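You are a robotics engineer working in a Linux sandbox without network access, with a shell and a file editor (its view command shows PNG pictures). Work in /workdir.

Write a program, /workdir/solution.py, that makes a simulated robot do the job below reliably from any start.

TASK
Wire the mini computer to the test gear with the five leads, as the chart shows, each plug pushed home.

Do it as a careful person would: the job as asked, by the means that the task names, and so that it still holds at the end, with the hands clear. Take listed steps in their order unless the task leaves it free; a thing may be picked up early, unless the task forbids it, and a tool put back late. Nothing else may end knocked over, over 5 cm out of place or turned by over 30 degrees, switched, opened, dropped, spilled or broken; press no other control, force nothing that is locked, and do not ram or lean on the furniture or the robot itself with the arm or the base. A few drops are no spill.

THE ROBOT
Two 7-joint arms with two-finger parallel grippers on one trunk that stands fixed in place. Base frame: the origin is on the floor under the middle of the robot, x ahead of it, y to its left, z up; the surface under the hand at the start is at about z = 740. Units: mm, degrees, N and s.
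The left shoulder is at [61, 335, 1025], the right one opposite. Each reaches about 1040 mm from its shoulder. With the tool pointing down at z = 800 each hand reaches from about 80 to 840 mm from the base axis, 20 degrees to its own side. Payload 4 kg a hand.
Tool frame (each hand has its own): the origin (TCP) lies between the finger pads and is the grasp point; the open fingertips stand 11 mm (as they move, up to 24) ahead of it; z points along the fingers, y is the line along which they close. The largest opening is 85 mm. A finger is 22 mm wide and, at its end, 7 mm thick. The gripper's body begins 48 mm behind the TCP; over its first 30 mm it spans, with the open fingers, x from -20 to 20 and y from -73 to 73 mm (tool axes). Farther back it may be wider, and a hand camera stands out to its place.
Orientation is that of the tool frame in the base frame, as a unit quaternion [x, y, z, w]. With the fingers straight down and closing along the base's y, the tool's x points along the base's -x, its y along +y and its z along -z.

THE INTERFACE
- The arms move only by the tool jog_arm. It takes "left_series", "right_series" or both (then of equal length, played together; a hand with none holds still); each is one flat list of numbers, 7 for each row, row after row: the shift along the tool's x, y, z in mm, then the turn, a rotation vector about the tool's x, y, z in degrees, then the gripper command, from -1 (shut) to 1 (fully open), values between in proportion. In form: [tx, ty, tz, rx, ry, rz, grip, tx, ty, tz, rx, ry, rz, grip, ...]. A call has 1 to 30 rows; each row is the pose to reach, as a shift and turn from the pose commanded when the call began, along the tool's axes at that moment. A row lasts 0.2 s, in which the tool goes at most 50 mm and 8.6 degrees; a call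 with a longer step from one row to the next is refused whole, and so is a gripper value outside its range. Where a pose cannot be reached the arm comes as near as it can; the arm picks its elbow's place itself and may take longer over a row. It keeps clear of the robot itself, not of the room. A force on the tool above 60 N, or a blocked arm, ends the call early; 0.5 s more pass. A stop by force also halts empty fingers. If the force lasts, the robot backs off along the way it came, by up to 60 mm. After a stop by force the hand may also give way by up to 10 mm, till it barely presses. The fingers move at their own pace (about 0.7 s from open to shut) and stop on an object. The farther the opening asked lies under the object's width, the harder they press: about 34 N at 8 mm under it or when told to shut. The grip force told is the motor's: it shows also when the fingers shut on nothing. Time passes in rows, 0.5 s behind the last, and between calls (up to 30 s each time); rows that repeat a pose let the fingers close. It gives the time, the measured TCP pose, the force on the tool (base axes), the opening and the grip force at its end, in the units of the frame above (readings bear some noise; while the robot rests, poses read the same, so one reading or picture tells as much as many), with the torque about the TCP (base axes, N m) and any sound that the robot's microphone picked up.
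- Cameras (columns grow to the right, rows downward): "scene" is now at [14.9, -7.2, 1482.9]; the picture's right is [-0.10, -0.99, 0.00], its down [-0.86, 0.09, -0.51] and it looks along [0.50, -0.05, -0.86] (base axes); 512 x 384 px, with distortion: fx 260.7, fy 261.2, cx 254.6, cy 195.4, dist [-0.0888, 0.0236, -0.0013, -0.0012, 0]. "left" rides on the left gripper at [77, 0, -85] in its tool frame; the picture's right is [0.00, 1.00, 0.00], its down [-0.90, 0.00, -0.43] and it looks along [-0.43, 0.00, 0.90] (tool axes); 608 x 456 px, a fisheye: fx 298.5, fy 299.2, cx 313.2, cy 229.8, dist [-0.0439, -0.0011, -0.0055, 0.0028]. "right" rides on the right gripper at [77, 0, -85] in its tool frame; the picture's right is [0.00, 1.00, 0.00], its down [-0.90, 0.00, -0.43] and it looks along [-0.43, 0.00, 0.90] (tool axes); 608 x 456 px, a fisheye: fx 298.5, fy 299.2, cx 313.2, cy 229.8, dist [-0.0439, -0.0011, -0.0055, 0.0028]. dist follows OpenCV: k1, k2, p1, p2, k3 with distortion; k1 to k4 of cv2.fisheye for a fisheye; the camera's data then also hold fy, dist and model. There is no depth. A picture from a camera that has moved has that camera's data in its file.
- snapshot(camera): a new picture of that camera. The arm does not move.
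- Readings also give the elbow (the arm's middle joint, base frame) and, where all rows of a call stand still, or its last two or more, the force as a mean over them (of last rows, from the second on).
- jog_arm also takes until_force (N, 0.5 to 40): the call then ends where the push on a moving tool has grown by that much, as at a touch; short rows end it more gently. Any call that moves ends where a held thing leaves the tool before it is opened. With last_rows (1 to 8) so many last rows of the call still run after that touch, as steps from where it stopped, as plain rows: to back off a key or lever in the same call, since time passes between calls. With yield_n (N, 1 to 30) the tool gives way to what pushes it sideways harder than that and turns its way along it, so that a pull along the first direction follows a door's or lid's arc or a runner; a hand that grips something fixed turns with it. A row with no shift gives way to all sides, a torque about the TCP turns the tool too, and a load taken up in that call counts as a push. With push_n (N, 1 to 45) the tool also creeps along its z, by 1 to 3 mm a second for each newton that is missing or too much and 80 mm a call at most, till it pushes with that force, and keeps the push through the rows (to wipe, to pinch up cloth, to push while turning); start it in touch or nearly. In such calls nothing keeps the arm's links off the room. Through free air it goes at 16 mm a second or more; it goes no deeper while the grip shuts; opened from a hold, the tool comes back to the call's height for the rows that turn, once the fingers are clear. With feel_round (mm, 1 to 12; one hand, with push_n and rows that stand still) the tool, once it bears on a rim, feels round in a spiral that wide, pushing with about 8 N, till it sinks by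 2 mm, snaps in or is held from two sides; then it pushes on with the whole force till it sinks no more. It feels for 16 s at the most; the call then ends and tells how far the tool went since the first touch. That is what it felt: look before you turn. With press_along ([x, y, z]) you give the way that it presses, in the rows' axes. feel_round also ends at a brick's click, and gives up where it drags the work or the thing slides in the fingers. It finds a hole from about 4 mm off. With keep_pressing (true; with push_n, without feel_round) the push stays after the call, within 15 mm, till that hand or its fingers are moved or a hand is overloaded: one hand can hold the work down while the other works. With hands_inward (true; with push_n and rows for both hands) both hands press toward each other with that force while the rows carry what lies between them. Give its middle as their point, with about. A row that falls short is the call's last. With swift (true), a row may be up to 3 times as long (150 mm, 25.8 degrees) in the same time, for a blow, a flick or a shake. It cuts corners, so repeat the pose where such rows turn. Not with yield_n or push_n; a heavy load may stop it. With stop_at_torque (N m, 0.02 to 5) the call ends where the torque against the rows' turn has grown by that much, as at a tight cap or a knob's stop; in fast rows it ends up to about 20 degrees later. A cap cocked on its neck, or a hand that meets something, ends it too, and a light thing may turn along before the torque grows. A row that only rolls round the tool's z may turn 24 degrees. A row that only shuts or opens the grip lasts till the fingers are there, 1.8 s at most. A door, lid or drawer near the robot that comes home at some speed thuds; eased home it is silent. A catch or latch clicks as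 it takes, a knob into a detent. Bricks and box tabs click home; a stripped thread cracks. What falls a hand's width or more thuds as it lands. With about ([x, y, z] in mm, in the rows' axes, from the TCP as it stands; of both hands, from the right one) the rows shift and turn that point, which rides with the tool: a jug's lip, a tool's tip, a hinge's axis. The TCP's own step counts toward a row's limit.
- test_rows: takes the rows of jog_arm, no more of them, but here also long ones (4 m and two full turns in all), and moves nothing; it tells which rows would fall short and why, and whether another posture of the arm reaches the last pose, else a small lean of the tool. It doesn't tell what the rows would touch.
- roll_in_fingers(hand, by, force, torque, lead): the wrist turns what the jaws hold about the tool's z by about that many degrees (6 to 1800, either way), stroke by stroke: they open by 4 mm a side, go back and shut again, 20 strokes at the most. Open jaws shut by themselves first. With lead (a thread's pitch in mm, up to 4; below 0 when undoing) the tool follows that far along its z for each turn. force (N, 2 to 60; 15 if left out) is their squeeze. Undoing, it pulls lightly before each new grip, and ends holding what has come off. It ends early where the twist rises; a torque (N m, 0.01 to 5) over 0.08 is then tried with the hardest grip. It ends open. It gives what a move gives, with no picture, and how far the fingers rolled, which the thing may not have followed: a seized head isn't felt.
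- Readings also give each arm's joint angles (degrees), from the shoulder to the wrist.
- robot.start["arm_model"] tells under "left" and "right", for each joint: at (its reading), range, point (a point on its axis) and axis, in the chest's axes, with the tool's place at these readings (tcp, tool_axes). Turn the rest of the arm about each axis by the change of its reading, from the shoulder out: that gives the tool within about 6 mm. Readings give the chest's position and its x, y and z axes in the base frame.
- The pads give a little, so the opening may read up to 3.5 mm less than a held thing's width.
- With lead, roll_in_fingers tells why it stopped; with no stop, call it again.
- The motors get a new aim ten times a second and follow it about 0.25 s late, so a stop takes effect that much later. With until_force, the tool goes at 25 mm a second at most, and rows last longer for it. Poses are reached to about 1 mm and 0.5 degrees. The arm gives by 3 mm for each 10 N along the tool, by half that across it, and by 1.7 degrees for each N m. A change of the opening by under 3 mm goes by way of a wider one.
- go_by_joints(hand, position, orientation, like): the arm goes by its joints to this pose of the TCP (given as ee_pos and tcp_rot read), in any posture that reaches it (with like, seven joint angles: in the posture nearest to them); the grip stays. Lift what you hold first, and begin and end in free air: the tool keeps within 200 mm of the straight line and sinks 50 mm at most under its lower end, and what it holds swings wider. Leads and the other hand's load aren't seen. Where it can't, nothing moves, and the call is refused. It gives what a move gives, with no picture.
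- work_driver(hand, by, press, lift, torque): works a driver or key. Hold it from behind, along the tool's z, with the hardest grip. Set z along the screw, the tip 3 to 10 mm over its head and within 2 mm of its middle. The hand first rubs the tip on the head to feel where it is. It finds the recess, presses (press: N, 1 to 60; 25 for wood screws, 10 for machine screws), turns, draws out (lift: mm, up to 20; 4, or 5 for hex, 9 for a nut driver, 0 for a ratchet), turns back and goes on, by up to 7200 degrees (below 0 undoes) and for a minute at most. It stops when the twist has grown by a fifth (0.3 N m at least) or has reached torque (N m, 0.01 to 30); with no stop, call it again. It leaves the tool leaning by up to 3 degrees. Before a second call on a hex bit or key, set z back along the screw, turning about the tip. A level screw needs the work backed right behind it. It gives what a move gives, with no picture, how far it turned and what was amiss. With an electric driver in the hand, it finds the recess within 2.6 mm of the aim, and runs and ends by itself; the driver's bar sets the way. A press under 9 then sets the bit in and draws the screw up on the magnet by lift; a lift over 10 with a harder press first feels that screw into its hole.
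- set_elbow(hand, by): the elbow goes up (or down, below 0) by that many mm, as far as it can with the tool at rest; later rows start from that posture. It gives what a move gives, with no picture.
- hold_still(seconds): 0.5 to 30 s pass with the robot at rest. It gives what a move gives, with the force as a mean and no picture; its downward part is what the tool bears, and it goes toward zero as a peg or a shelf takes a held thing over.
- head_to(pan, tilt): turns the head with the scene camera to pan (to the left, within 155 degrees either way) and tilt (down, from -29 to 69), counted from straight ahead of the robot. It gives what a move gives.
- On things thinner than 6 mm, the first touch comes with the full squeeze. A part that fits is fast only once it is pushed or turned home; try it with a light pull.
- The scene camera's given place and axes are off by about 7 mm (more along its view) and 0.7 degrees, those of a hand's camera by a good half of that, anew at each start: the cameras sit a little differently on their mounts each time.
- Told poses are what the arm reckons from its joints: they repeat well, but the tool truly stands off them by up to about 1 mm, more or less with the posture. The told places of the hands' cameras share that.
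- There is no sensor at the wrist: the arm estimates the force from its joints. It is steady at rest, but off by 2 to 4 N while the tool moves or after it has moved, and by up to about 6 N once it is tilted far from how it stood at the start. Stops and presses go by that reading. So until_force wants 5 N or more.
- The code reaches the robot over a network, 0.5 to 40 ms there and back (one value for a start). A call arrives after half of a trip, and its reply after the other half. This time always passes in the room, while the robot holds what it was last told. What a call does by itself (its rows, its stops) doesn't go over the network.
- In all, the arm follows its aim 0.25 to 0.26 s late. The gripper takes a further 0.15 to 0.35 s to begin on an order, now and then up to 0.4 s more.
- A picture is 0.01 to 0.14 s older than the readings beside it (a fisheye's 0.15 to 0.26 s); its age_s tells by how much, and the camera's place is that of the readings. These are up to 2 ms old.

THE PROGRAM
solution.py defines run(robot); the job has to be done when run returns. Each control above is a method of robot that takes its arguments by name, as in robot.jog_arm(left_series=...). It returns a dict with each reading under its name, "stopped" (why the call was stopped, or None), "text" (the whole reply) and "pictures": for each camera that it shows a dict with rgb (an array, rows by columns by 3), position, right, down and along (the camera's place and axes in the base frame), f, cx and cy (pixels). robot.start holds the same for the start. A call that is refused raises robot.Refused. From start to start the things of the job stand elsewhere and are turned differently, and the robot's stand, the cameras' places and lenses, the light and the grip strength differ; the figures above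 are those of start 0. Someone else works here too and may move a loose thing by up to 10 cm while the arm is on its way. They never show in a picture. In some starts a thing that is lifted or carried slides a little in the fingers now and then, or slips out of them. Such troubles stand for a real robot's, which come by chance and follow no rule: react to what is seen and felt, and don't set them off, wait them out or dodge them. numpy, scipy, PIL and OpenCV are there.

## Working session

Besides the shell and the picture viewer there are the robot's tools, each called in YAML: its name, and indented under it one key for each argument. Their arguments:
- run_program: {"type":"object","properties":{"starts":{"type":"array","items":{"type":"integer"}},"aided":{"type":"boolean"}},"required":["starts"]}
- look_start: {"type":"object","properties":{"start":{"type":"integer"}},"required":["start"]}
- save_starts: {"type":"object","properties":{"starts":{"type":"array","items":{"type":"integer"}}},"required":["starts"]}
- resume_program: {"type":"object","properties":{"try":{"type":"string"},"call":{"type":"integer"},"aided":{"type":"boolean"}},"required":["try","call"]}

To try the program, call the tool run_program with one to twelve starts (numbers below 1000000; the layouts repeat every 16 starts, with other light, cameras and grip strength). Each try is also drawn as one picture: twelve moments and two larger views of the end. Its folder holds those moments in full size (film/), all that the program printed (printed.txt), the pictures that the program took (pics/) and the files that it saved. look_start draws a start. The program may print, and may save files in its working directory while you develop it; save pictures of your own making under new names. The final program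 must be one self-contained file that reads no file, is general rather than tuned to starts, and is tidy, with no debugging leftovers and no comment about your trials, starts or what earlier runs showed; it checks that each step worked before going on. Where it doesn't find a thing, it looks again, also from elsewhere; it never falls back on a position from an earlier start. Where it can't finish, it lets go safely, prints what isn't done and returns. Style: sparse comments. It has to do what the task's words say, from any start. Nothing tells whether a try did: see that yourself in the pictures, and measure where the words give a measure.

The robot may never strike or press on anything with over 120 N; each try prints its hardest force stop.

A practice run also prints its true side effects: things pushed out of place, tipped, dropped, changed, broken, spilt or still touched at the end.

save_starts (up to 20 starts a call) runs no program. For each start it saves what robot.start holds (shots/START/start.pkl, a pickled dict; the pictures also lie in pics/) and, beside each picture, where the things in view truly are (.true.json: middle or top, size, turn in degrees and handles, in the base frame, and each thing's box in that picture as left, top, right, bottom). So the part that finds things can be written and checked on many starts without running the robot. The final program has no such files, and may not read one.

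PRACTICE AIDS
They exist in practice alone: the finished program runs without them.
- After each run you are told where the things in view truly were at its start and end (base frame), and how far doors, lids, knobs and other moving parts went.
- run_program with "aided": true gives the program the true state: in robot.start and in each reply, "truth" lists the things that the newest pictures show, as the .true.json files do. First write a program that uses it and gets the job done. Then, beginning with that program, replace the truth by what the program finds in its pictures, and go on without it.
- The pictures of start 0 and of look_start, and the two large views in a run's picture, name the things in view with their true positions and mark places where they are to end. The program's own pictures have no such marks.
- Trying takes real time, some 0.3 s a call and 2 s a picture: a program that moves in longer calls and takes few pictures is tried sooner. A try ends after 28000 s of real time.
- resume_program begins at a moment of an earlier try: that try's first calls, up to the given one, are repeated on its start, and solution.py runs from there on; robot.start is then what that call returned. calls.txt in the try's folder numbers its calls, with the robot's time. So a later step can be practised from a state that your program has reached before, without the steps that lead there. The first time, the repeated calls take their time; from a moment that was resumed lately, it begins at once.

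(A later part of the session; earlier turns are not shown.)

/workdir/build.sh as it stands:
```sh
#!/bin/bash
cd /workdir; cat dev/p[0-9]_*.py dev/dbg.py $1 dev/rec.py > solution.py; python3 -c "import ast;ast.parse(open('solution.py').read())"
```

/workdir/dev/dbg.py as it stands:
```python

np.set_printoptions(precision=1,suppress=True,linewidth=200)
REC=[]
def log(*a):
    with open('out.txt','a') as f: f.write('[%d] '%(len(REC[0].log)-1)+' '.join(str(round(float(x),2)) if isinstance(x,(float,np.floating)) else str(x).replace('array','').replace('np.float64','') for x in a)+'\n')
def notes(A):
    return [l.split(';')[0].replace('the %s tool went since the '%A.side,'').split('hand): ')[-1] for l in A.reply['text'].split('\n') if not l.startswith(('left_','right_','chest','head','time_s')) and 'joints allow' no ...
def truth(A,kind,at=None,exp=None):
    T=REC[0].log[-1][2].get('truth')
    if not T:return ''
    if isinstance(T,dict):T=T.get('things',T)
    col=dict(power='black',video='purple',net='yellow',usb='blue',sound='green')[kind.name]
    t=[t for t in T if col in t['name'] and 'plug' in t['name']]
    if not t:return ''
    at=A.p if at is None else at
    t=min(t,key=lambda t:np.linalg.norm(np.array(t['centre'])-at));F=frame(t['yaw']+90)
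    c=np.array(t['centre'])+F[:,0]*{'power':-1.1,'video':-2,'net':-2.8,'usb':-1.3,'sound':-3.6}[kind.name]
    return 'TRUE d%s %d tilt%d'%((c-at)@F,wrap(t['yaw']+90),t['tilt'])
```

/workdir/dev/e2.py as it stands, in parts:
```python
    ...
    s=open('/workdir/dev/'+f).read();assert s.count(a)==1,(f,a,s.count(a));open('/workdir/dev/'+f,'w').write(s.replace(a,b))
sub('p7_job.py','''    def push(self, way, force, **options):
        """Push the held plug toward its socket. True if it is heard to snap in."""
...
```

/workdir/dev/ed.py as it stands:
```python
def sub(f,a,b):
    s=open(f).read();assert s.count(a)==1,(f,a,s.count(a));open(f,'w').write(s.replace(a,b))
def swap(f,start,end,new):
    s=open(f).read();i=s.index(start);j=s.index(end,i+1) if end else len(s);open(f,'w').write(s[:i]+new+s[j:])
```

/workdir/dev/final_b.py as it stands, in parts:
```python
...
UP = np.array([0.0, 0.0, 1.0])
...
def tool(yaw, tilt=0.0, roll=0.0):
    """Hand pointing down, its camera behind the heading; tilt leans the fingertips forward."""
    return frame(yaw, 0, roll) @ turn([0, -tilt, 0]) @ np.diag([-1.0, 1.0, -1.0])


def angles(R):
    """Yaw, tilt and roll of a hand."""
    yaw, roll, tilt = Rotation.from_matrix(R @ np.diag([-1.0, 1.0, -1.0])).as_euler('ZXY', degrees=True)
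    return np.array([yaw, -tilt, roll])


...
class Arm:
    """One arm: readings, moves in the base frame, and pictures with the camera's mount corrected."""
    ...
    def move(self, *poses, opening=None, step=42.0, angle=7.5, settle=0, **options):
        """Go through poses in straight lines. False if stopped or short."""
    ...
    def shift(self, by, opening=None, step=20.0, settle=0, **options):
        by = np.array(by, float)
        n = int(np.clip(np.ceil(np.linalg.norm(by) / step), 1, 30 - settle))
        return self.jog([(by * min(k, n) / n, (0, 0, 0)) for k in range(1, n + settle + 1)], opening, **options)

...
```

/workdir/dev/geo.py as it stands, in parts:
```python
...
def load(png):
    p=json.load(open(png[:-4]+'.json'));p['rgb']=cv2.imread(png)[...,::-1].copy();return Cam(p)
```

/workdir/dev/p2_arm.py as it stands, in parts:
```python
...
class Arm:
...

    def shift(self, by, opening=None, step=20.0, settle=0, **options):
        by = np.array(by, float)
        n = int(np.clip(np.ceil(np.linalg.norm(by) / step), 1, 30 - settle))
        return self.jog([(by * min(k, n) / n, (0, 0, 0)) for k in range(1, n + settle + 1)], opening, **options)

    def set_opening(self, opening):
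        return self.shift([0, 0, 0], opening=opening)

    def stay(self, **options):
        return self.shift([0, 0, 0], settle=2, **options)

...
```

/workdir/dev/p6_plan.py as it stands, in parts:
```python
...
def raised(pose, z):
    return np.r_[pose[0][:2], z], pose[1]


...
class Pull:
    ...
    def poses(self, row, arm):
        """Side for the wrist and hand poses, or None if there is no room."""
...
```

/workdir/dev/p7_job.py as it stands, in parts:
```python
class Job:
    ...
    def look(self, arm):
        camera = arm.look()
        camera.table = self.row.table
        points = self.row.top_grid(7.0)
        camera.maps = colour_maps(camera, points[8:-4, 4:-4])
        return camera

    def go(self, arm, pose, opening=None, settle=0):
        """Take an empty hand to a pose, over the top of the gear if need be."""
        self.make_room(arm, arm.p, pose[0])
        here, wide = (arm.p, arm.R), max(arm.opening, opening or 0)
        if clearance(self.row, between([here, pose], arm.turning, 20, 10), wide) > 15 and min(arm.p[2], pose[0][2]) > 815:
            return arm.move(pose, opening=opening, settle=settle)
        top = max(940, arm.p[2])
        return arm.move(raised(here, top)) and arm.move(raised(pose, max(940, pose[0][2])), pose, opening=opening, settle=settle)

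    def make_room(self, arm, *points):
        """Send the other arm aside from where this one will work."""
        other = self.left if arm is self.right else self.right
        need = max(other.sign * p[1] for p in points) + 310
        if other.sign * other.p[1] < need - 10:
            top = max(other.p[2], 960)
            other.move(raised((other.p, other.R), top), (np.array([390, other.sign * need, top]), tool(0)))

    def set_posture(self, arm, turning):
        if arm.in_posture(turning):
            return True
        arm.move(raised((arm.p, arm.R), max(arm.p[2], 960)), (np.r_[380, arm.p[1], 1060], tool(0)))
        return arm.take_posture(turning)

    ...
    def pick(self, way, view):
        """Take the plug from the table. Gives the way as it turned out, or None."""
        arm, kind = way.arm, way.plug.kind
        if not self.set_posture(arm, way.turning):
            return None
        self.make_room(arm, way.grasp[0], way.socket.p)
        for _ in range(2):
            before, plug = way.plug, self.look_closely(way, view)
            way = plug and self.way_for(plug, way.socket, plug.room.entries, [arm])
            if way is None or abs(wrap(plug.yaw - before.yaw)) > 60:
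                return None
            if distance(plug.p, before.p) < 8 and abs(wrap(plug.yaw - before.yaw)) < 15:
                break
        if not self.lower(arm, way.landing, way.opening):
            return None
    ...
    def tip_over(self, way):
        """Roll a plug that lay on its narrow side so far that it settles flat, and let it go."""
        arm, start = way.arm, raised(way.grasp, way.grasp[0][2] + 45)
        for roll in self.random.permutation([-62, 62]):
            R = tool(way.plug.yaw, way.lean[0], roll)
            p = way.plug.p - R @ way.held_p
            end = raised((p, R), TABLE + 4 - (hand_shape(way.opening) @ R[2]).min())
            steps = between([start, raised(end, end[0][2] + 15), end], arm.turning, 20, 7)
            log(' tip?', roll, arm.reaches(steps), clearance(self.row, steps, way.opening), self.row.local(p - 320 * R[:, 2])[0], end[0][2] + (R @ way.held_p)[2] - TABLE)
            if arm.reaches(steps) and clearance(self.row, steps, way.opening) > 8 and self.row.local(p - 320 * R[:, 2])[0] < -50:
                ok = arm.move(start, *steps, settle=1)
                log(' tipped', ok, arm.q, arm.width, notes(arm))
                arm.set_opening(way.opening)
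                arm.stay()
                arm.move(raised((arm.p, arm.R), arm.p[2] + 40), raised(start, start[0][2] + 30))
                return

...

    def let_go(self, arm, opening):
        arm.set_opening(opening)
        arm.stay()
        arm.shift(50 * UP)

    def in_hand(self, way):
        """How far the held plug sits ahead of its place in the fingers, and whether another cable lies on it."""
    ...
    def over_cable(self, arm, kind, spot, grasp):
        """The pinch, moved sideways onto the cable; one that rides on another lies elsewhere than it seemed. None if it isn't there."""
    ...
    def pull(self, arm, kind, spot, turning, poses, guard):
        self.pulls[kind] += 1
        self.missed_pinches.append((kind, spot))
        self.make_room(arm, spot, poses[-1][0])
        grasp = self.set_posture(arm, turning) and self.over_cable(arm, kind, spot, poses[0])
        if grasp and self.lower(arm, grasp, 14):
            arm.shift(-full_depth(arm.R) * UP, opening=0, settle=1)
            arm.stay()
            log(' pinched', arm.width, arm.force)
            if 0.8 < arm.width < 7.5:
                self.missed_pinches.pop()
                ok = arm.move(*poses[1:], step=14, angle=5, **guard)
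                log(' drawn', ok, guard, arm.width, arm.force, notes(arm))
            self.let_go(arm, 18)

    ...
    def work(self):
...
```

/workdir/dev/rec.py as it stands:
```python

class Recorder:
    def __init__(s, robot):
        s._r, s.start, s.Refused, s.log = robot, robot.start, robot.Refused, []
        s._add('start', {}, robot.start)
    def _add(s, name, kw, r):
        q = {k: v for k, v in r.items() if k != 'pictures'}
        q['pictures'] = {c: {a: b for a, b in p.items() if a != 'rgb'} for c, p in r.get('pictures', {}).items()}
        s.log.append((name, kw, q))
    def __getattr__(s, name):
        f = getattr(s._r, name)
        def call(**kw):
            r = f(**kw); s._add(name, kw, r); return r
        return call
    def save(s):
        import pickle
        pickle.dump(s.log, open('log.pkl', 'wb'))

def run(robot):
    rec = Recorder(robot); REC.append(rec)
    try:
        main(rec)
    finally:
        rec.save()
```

View /workdir/view/b.png

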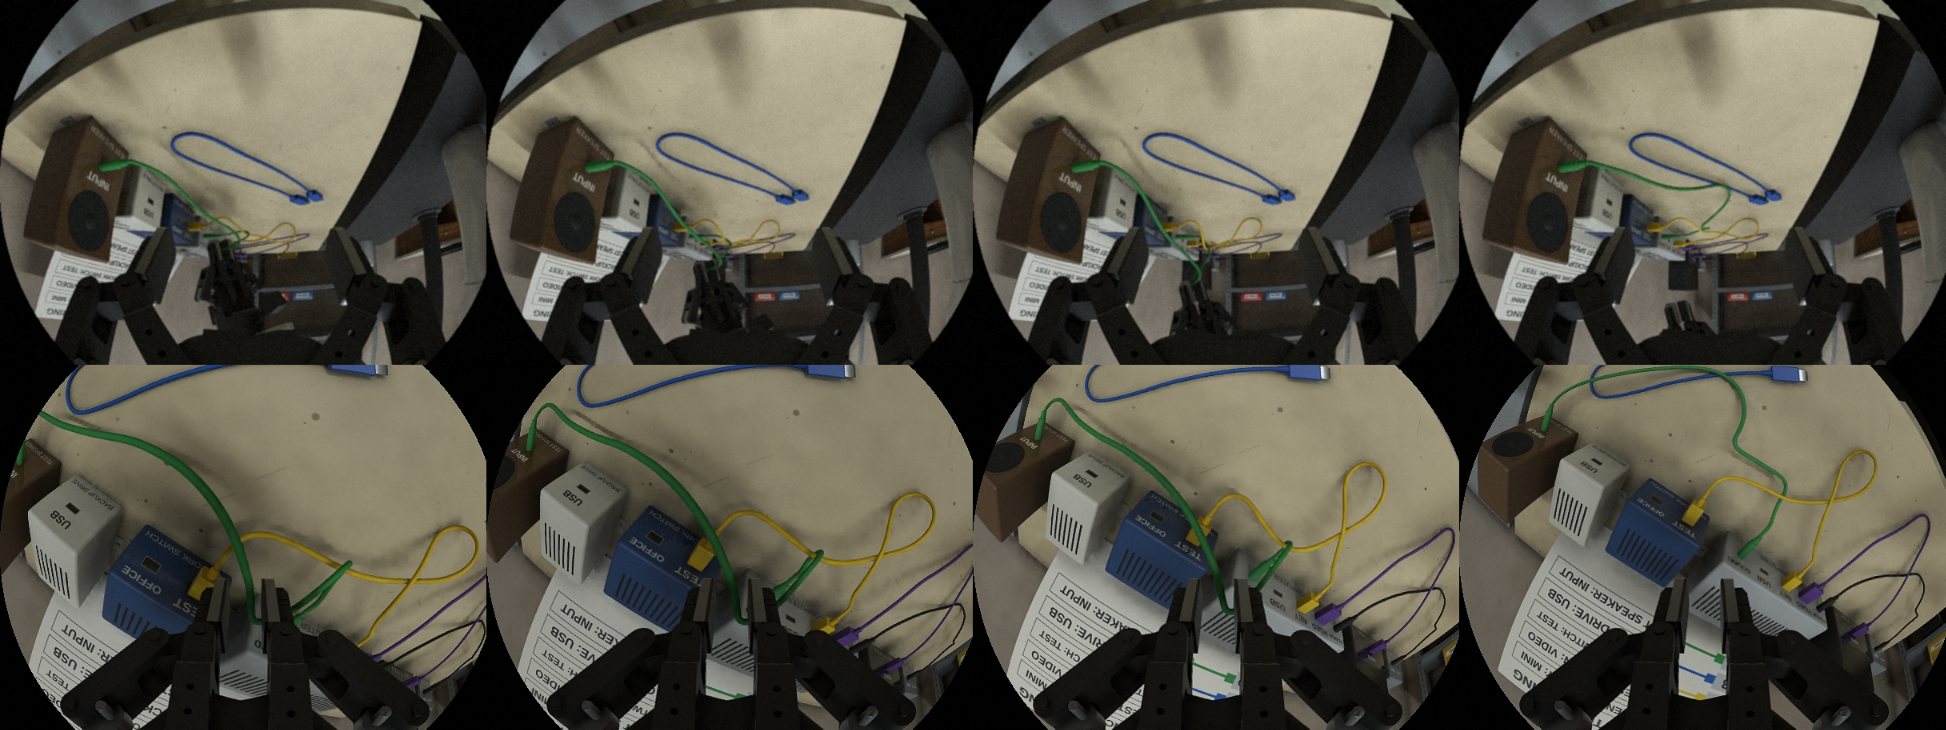

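```bash
cd /workdir; cat > dev/x_hook.py <<'E'

def main(robot):
    pics = {side: robot.snapshot(camera=side)['pictures'][side] for side in ('left', 'right')}
    robot.start = dict(robot.start, pictures=pics)
    L, R = Arm(robot, 'left'), Arm(robot, 'right')
    log(L.p, L.force, notes(L))
    for k in range(3):
        L.shift(45 * UP, step=10, yield_n=6)
        log(L.p, angles(L.R), L.force, notes(L))
        L.look()
    ok = L.move((np.array([377., 90, 960]), tool(0)))
    log(ok, L.p, angles(L.R), L.force, notes(L))
    L.look()
E
./build.sh dev/x_hook.py
```

```text
(no output)
```

resume_program:
  try: "034_start436"
  call: 510

```text
start 436: the program ran to its end; ended at 819 s after 10 calls; force stops 0; side effects: none; picture: runs/036_start436/film.png
truly, at the start (base frame, mm): black power lead middle [443.0, 109.0, 744.0]; black power plug middle [423.0, 220.0, 745.0], turned 24.0 degrees; black power plug middle [463.0, 238.0, 745.0], turned 24.0 degrees; purple video lead middle [330.0, -13.0, 742.0]; purple video plug middle [249.0, 86.0, 745.0], turned 29.0 degrees; purple video plug middle [288.0, 108.0, 745.0], turned 29.0 degrees; yellow network lead middle [459.0, -123.0, 751.0]; yellow network plug middle [403.0, -20.0, 746.0], turned 36.0 degrees; yellow network plug middle [439.0, 7.0, 746.0], turned 38.0 degrees; blue data lead middle [366.0, -284.0, 742.0]; blue data plug middle [278.0, -191.0, 744.0], turned 34.0 degrees; blue data plug middle [314.0, -167.0, 744.0], turned 34.0 degrees; green sound lead middle [452.0, -221.0, 746.0]; green sound plug middle [431.0, -110.0, 745.0], turned 27.0 degrees; green sound plug middle [449.0, -88.0, 747.0], turned 25.0 degrees; wiring chart middle [690.0, -105.0, 873.0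], turned -90.0 degrees
truly, at the end (base frame, mm): black power lead middle [374.0, 196.0, 762.0]; black power plug middle [469.0, 293.0, 778.0], turned -90.0 degrees; black power plug middle [469.0, 56.0, 778.0], turned -90.0 degrees; purple video lead middle [348.0, 96.0, 760.0]; purple video plug middle [468.0, 175.0, 778.0], turned -90.0 degrees; purple video plug middle [468.0, 18.0, 779.0], turned -90.0 degrees; yellow network lead middle [380.0, -87.0, 770.0]; yellow network plug middle [473.0, -20.0, 778.0], turned -90.0 degrees; yellow network plug middle [473.0, -168.0, 778.0], turned -92.0 degrees; blue data lead middle [358.0, -292.0, 742.0]; blue data plug middle [271.0, -198.0, 744.0], turned 29.0 degrees; blue data plug middle [295.0, -185.0, 744.0], turned 40.0 degrees; green sound lead middle [375.0, -232.0, 767.0]; green sound plug middle [472.0, -96.0, 777.0], turned -91.0 degrees; green sound plug middle [471.0, -392.0, 778.0], turned -90.0 degrees; brown mailer left inner wall middle [445.0, -638.0, 741.0], turned to 0.0 degrees (shut 90.0, open 0.0)
truly, parts that move: brown mailer left inner wall turns from 90 (shut) to 0 (open) degrees: 0 at the start, 0 to 0 on the way, 0 at the end
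```

```bash
cd /workdir; cat runs/036_start436/out.txt | cut -c1-300; python3 - <<'E'
import cv2,glob,numpy as np
fs=sorted(glob.glob('/workdir/runs/036_start436/pics/*.png'))[-4:]
ims=[cv2.imread(f) for f in fs]
cv2.imwrite('/workdir/view/b.png',cv2.resize(np.hstack(ims),None,fx=.7,fy=.7))
E
```

```text
[2] [ 394.8 -100.6  900. ] [  5.  -29.5 -14.4] ['stops so far: 1', 'the arm was blocked']
[3] [ 403.8 -121.3  950.4] [ 13.1   3.4 -11. ] [ 0.5 -0.2 -1.5] ['stops so far: 1']
[5] [ 403.5 -121.   994.5] [ 12.9   3.1 -11.6] [ 0.6 -0.8  0.1] ['stops so far: 1']
[7] [ 403.2 -121.7 1039.3] [ 12.7   3.2 -11.6] [ 0.1 -0.3 -0.5] ['stops so far: 1']
[9] True [377.4  90.7 961.5] [-0.1  0.1  0.1] [ 0.6 -0.7 -0.5] ['stops so far: 1']
```

View /workdir/view/b.png

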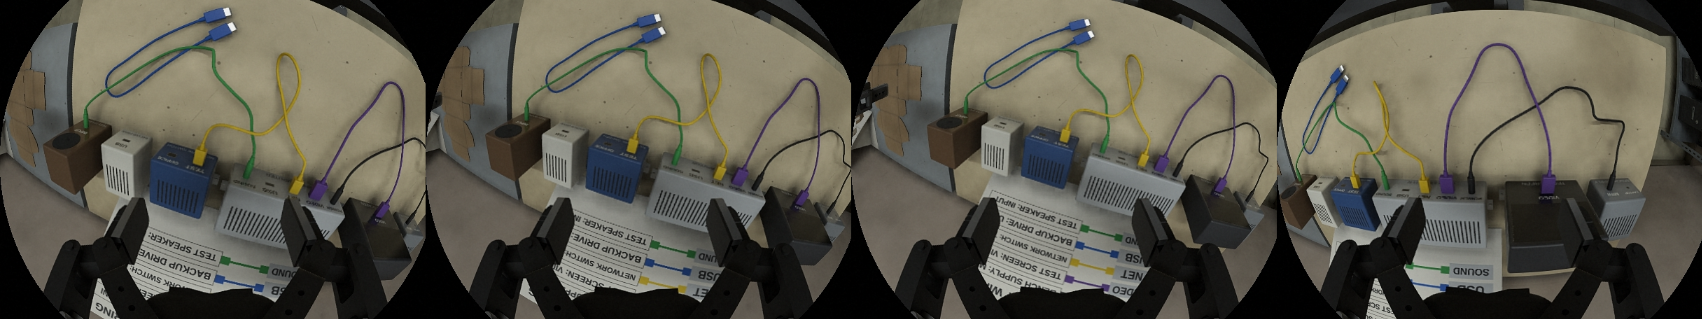

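```bash
cd /workdir/dev; python3 - <<'E'
import pickle,glob,re,collections,numpy as np
C=collections.Counter()
for d in sorted(glob.glob('/workdir/runs/03[234]_*')):
    try:L=pickle.load(open(d+'/log.pkl','rb'))
    except: continue
    for i,(n,kw,r) in enumerate(L):
        if n!='jog_arm':continue
        opts=[k for k in kw if 'series' not in k]
        side='left' if 'left_series' in kw else 'right'
        if r['stopped'] and not opts:
            print(d[-12:],i,side,re.sub(r'\s+',' ',r['stopped'])[:130],r[side+'_width'])
        if 'out of reach' in r['text']:
            print('  OOR',d[-12:],i,side,np.round(r[side+'_ee_pos']),[l for l in r['text'].split('\n') if 'out of reach' in l][0][:170])
E
```

```text
033_start423 74 left stopped in row 9 (left hand): the held thing left the tool; the commanded pose is now the measured one 0.0
  OOR 033_start429 217 left [390. 714. 960.] left hand out of reach, approached as far as the arm can: row 2 (row 2: joint 6, 7 at its end (1 is at the shoulder); short by 6.0 mm and 0.0 degrees)
  OOR 034_start436 152 left [ 257. -387.  798.] left hand out of reach, approached as far as the arm can: row 25 (row 25: the arm would meet the other arm; short by 14.0 mm and 0.0 degrees)
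034_start436 510 left stopped in row 6 (left hand): the arm was blocked; the commanded pose is now the measured one 85.1
034_start436 512 left stopped in row 3 (left hand): the force on the tool passed its limit at 68 N (the readings are from after the stop); the commanded 85.1
034_start436 514 left stopped in row 3 (left hand): the force on the tool passed its limit at 80 N (the readings are from after the stop); the commanded 85.1
034_start436 517 left stopped in row 6 (right hand): the force on the tool passed its limit at 60 N (the readings are from after the stop); the commande 85.1
  OOR 034_start447 47 left [ 253. -366.  812.] left hand out of reach, approached as far as the arm can: row 14 (row 14: the arm would meet the other arm; short by 3.0 mm and 0.0 degrees)
```

```bash
cd /workdir/dev; python3 - <<'E'
from ed import sub
sub('p2_arm.py','''    def shift(self, by,''','''    def travel(self, *poses, **options):
        """Move an empty hand. After a stop, as when a cable has caught on a finger, it rises and gives way to the pull."""
        arrived = self.move(*poses, **options)
        if self.reply['stopped']:
            self.shift(max(1000 - self.p[2], 40) * UP, step=10, yield_n=6)
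            log(' CAME FREE', self.p, self.force, notes(self))
        return arrived

    def shift(self, by,''')
sub('p7_job.py','''        self.make_room(arm, arm.p, pose[0])
        here, wide''','''        if not self.make_room(arm, arm.p, pose[0]):
            return False
        here, wide''')
sub('p7_job.py','''            return arm.move(pose, opening=opening, settle=settle)
        top = max(940, arm.p[2])
        return arm.move(raised(here, top)) and arm.move(raised(pose, max(940, pose[0][2])), pose, opening=opening, settle=settle)
''','''            return arm.travel(pose, opening=opening, settle=settle)
        top = max(940, arm.p[2])
        return arm.travel(raised(here, top)) and arm.travel(raised(pose, max(940, pose[0][2])), pose, opening=opening, settle=settle)
''')
sub('p7_job.py','''from where this one will work."""''','''from where this one will work. False if it is still in the way."""''')
sub('p7_job.py','''            other.move(raised((other.p, other.R), top), (np.array([390, other.sign * need, top]), tool(0)))
''','''            other.travel(raised((other.p, other.R), top), (np.array([390, other.sign * need, top]), tool(0)))
        return other.sign * other.p[1] > need - 40
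''')
sub('p7_job.py','''        if not self.set_posture(arm, way.turning):
            return None
        self.make_room(arm, way.grasp[0], way.socket.p)
''','''        if not (self.set_posture(arm, way.turning) and self.make_room(arm, way.grasp[0], way.socket.p)):
            return None
''')
sub('p7_job.py','''        self.make_room(arm, spot, poses[-1][0])
        grasp = self.set_posture(arm, turning) and self.over_cable(arm, kind, spot, poses[0])
''','''        ready = self.make_room(arm, spot, poses[-1][0]) and self.set_posture(arm, turning)
        grasp = ready and self.over_cable(arm, kind, spot, poses[0])
''')
sub('p7_job.py','''    def let_go(self, arm, opening):
        arm.set_opening(opening)
        arm.stay()
        arm.shift(50 * UP)
''','''    def let_go(self, arm, opening):
        """Open the fingers and rise well clear, since a springy loop follows them up."""
        arm.set_opening(opening)
        arm.stay()
        arm.shift(max(950 - arm.p[2], 0) * UP)
''')
sub('p7_job.py','''                ok = arm.move(start, *steps, settle=1)
                log(' tipped', ok, arm.q''','''                arm.move(start, *steps, settle=1)
                log(' tipped', arm.q''')
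E
grep -n "ok = " p*.py; cd ..; ./build.sh; mkdir -p dev/bak36; cp dev/p[0-9]_*.py dev/bak36/
```

```text
p7_job.py:483:                ok = arm.move(*poses[1:], step=14, angle=5, **guard)
```

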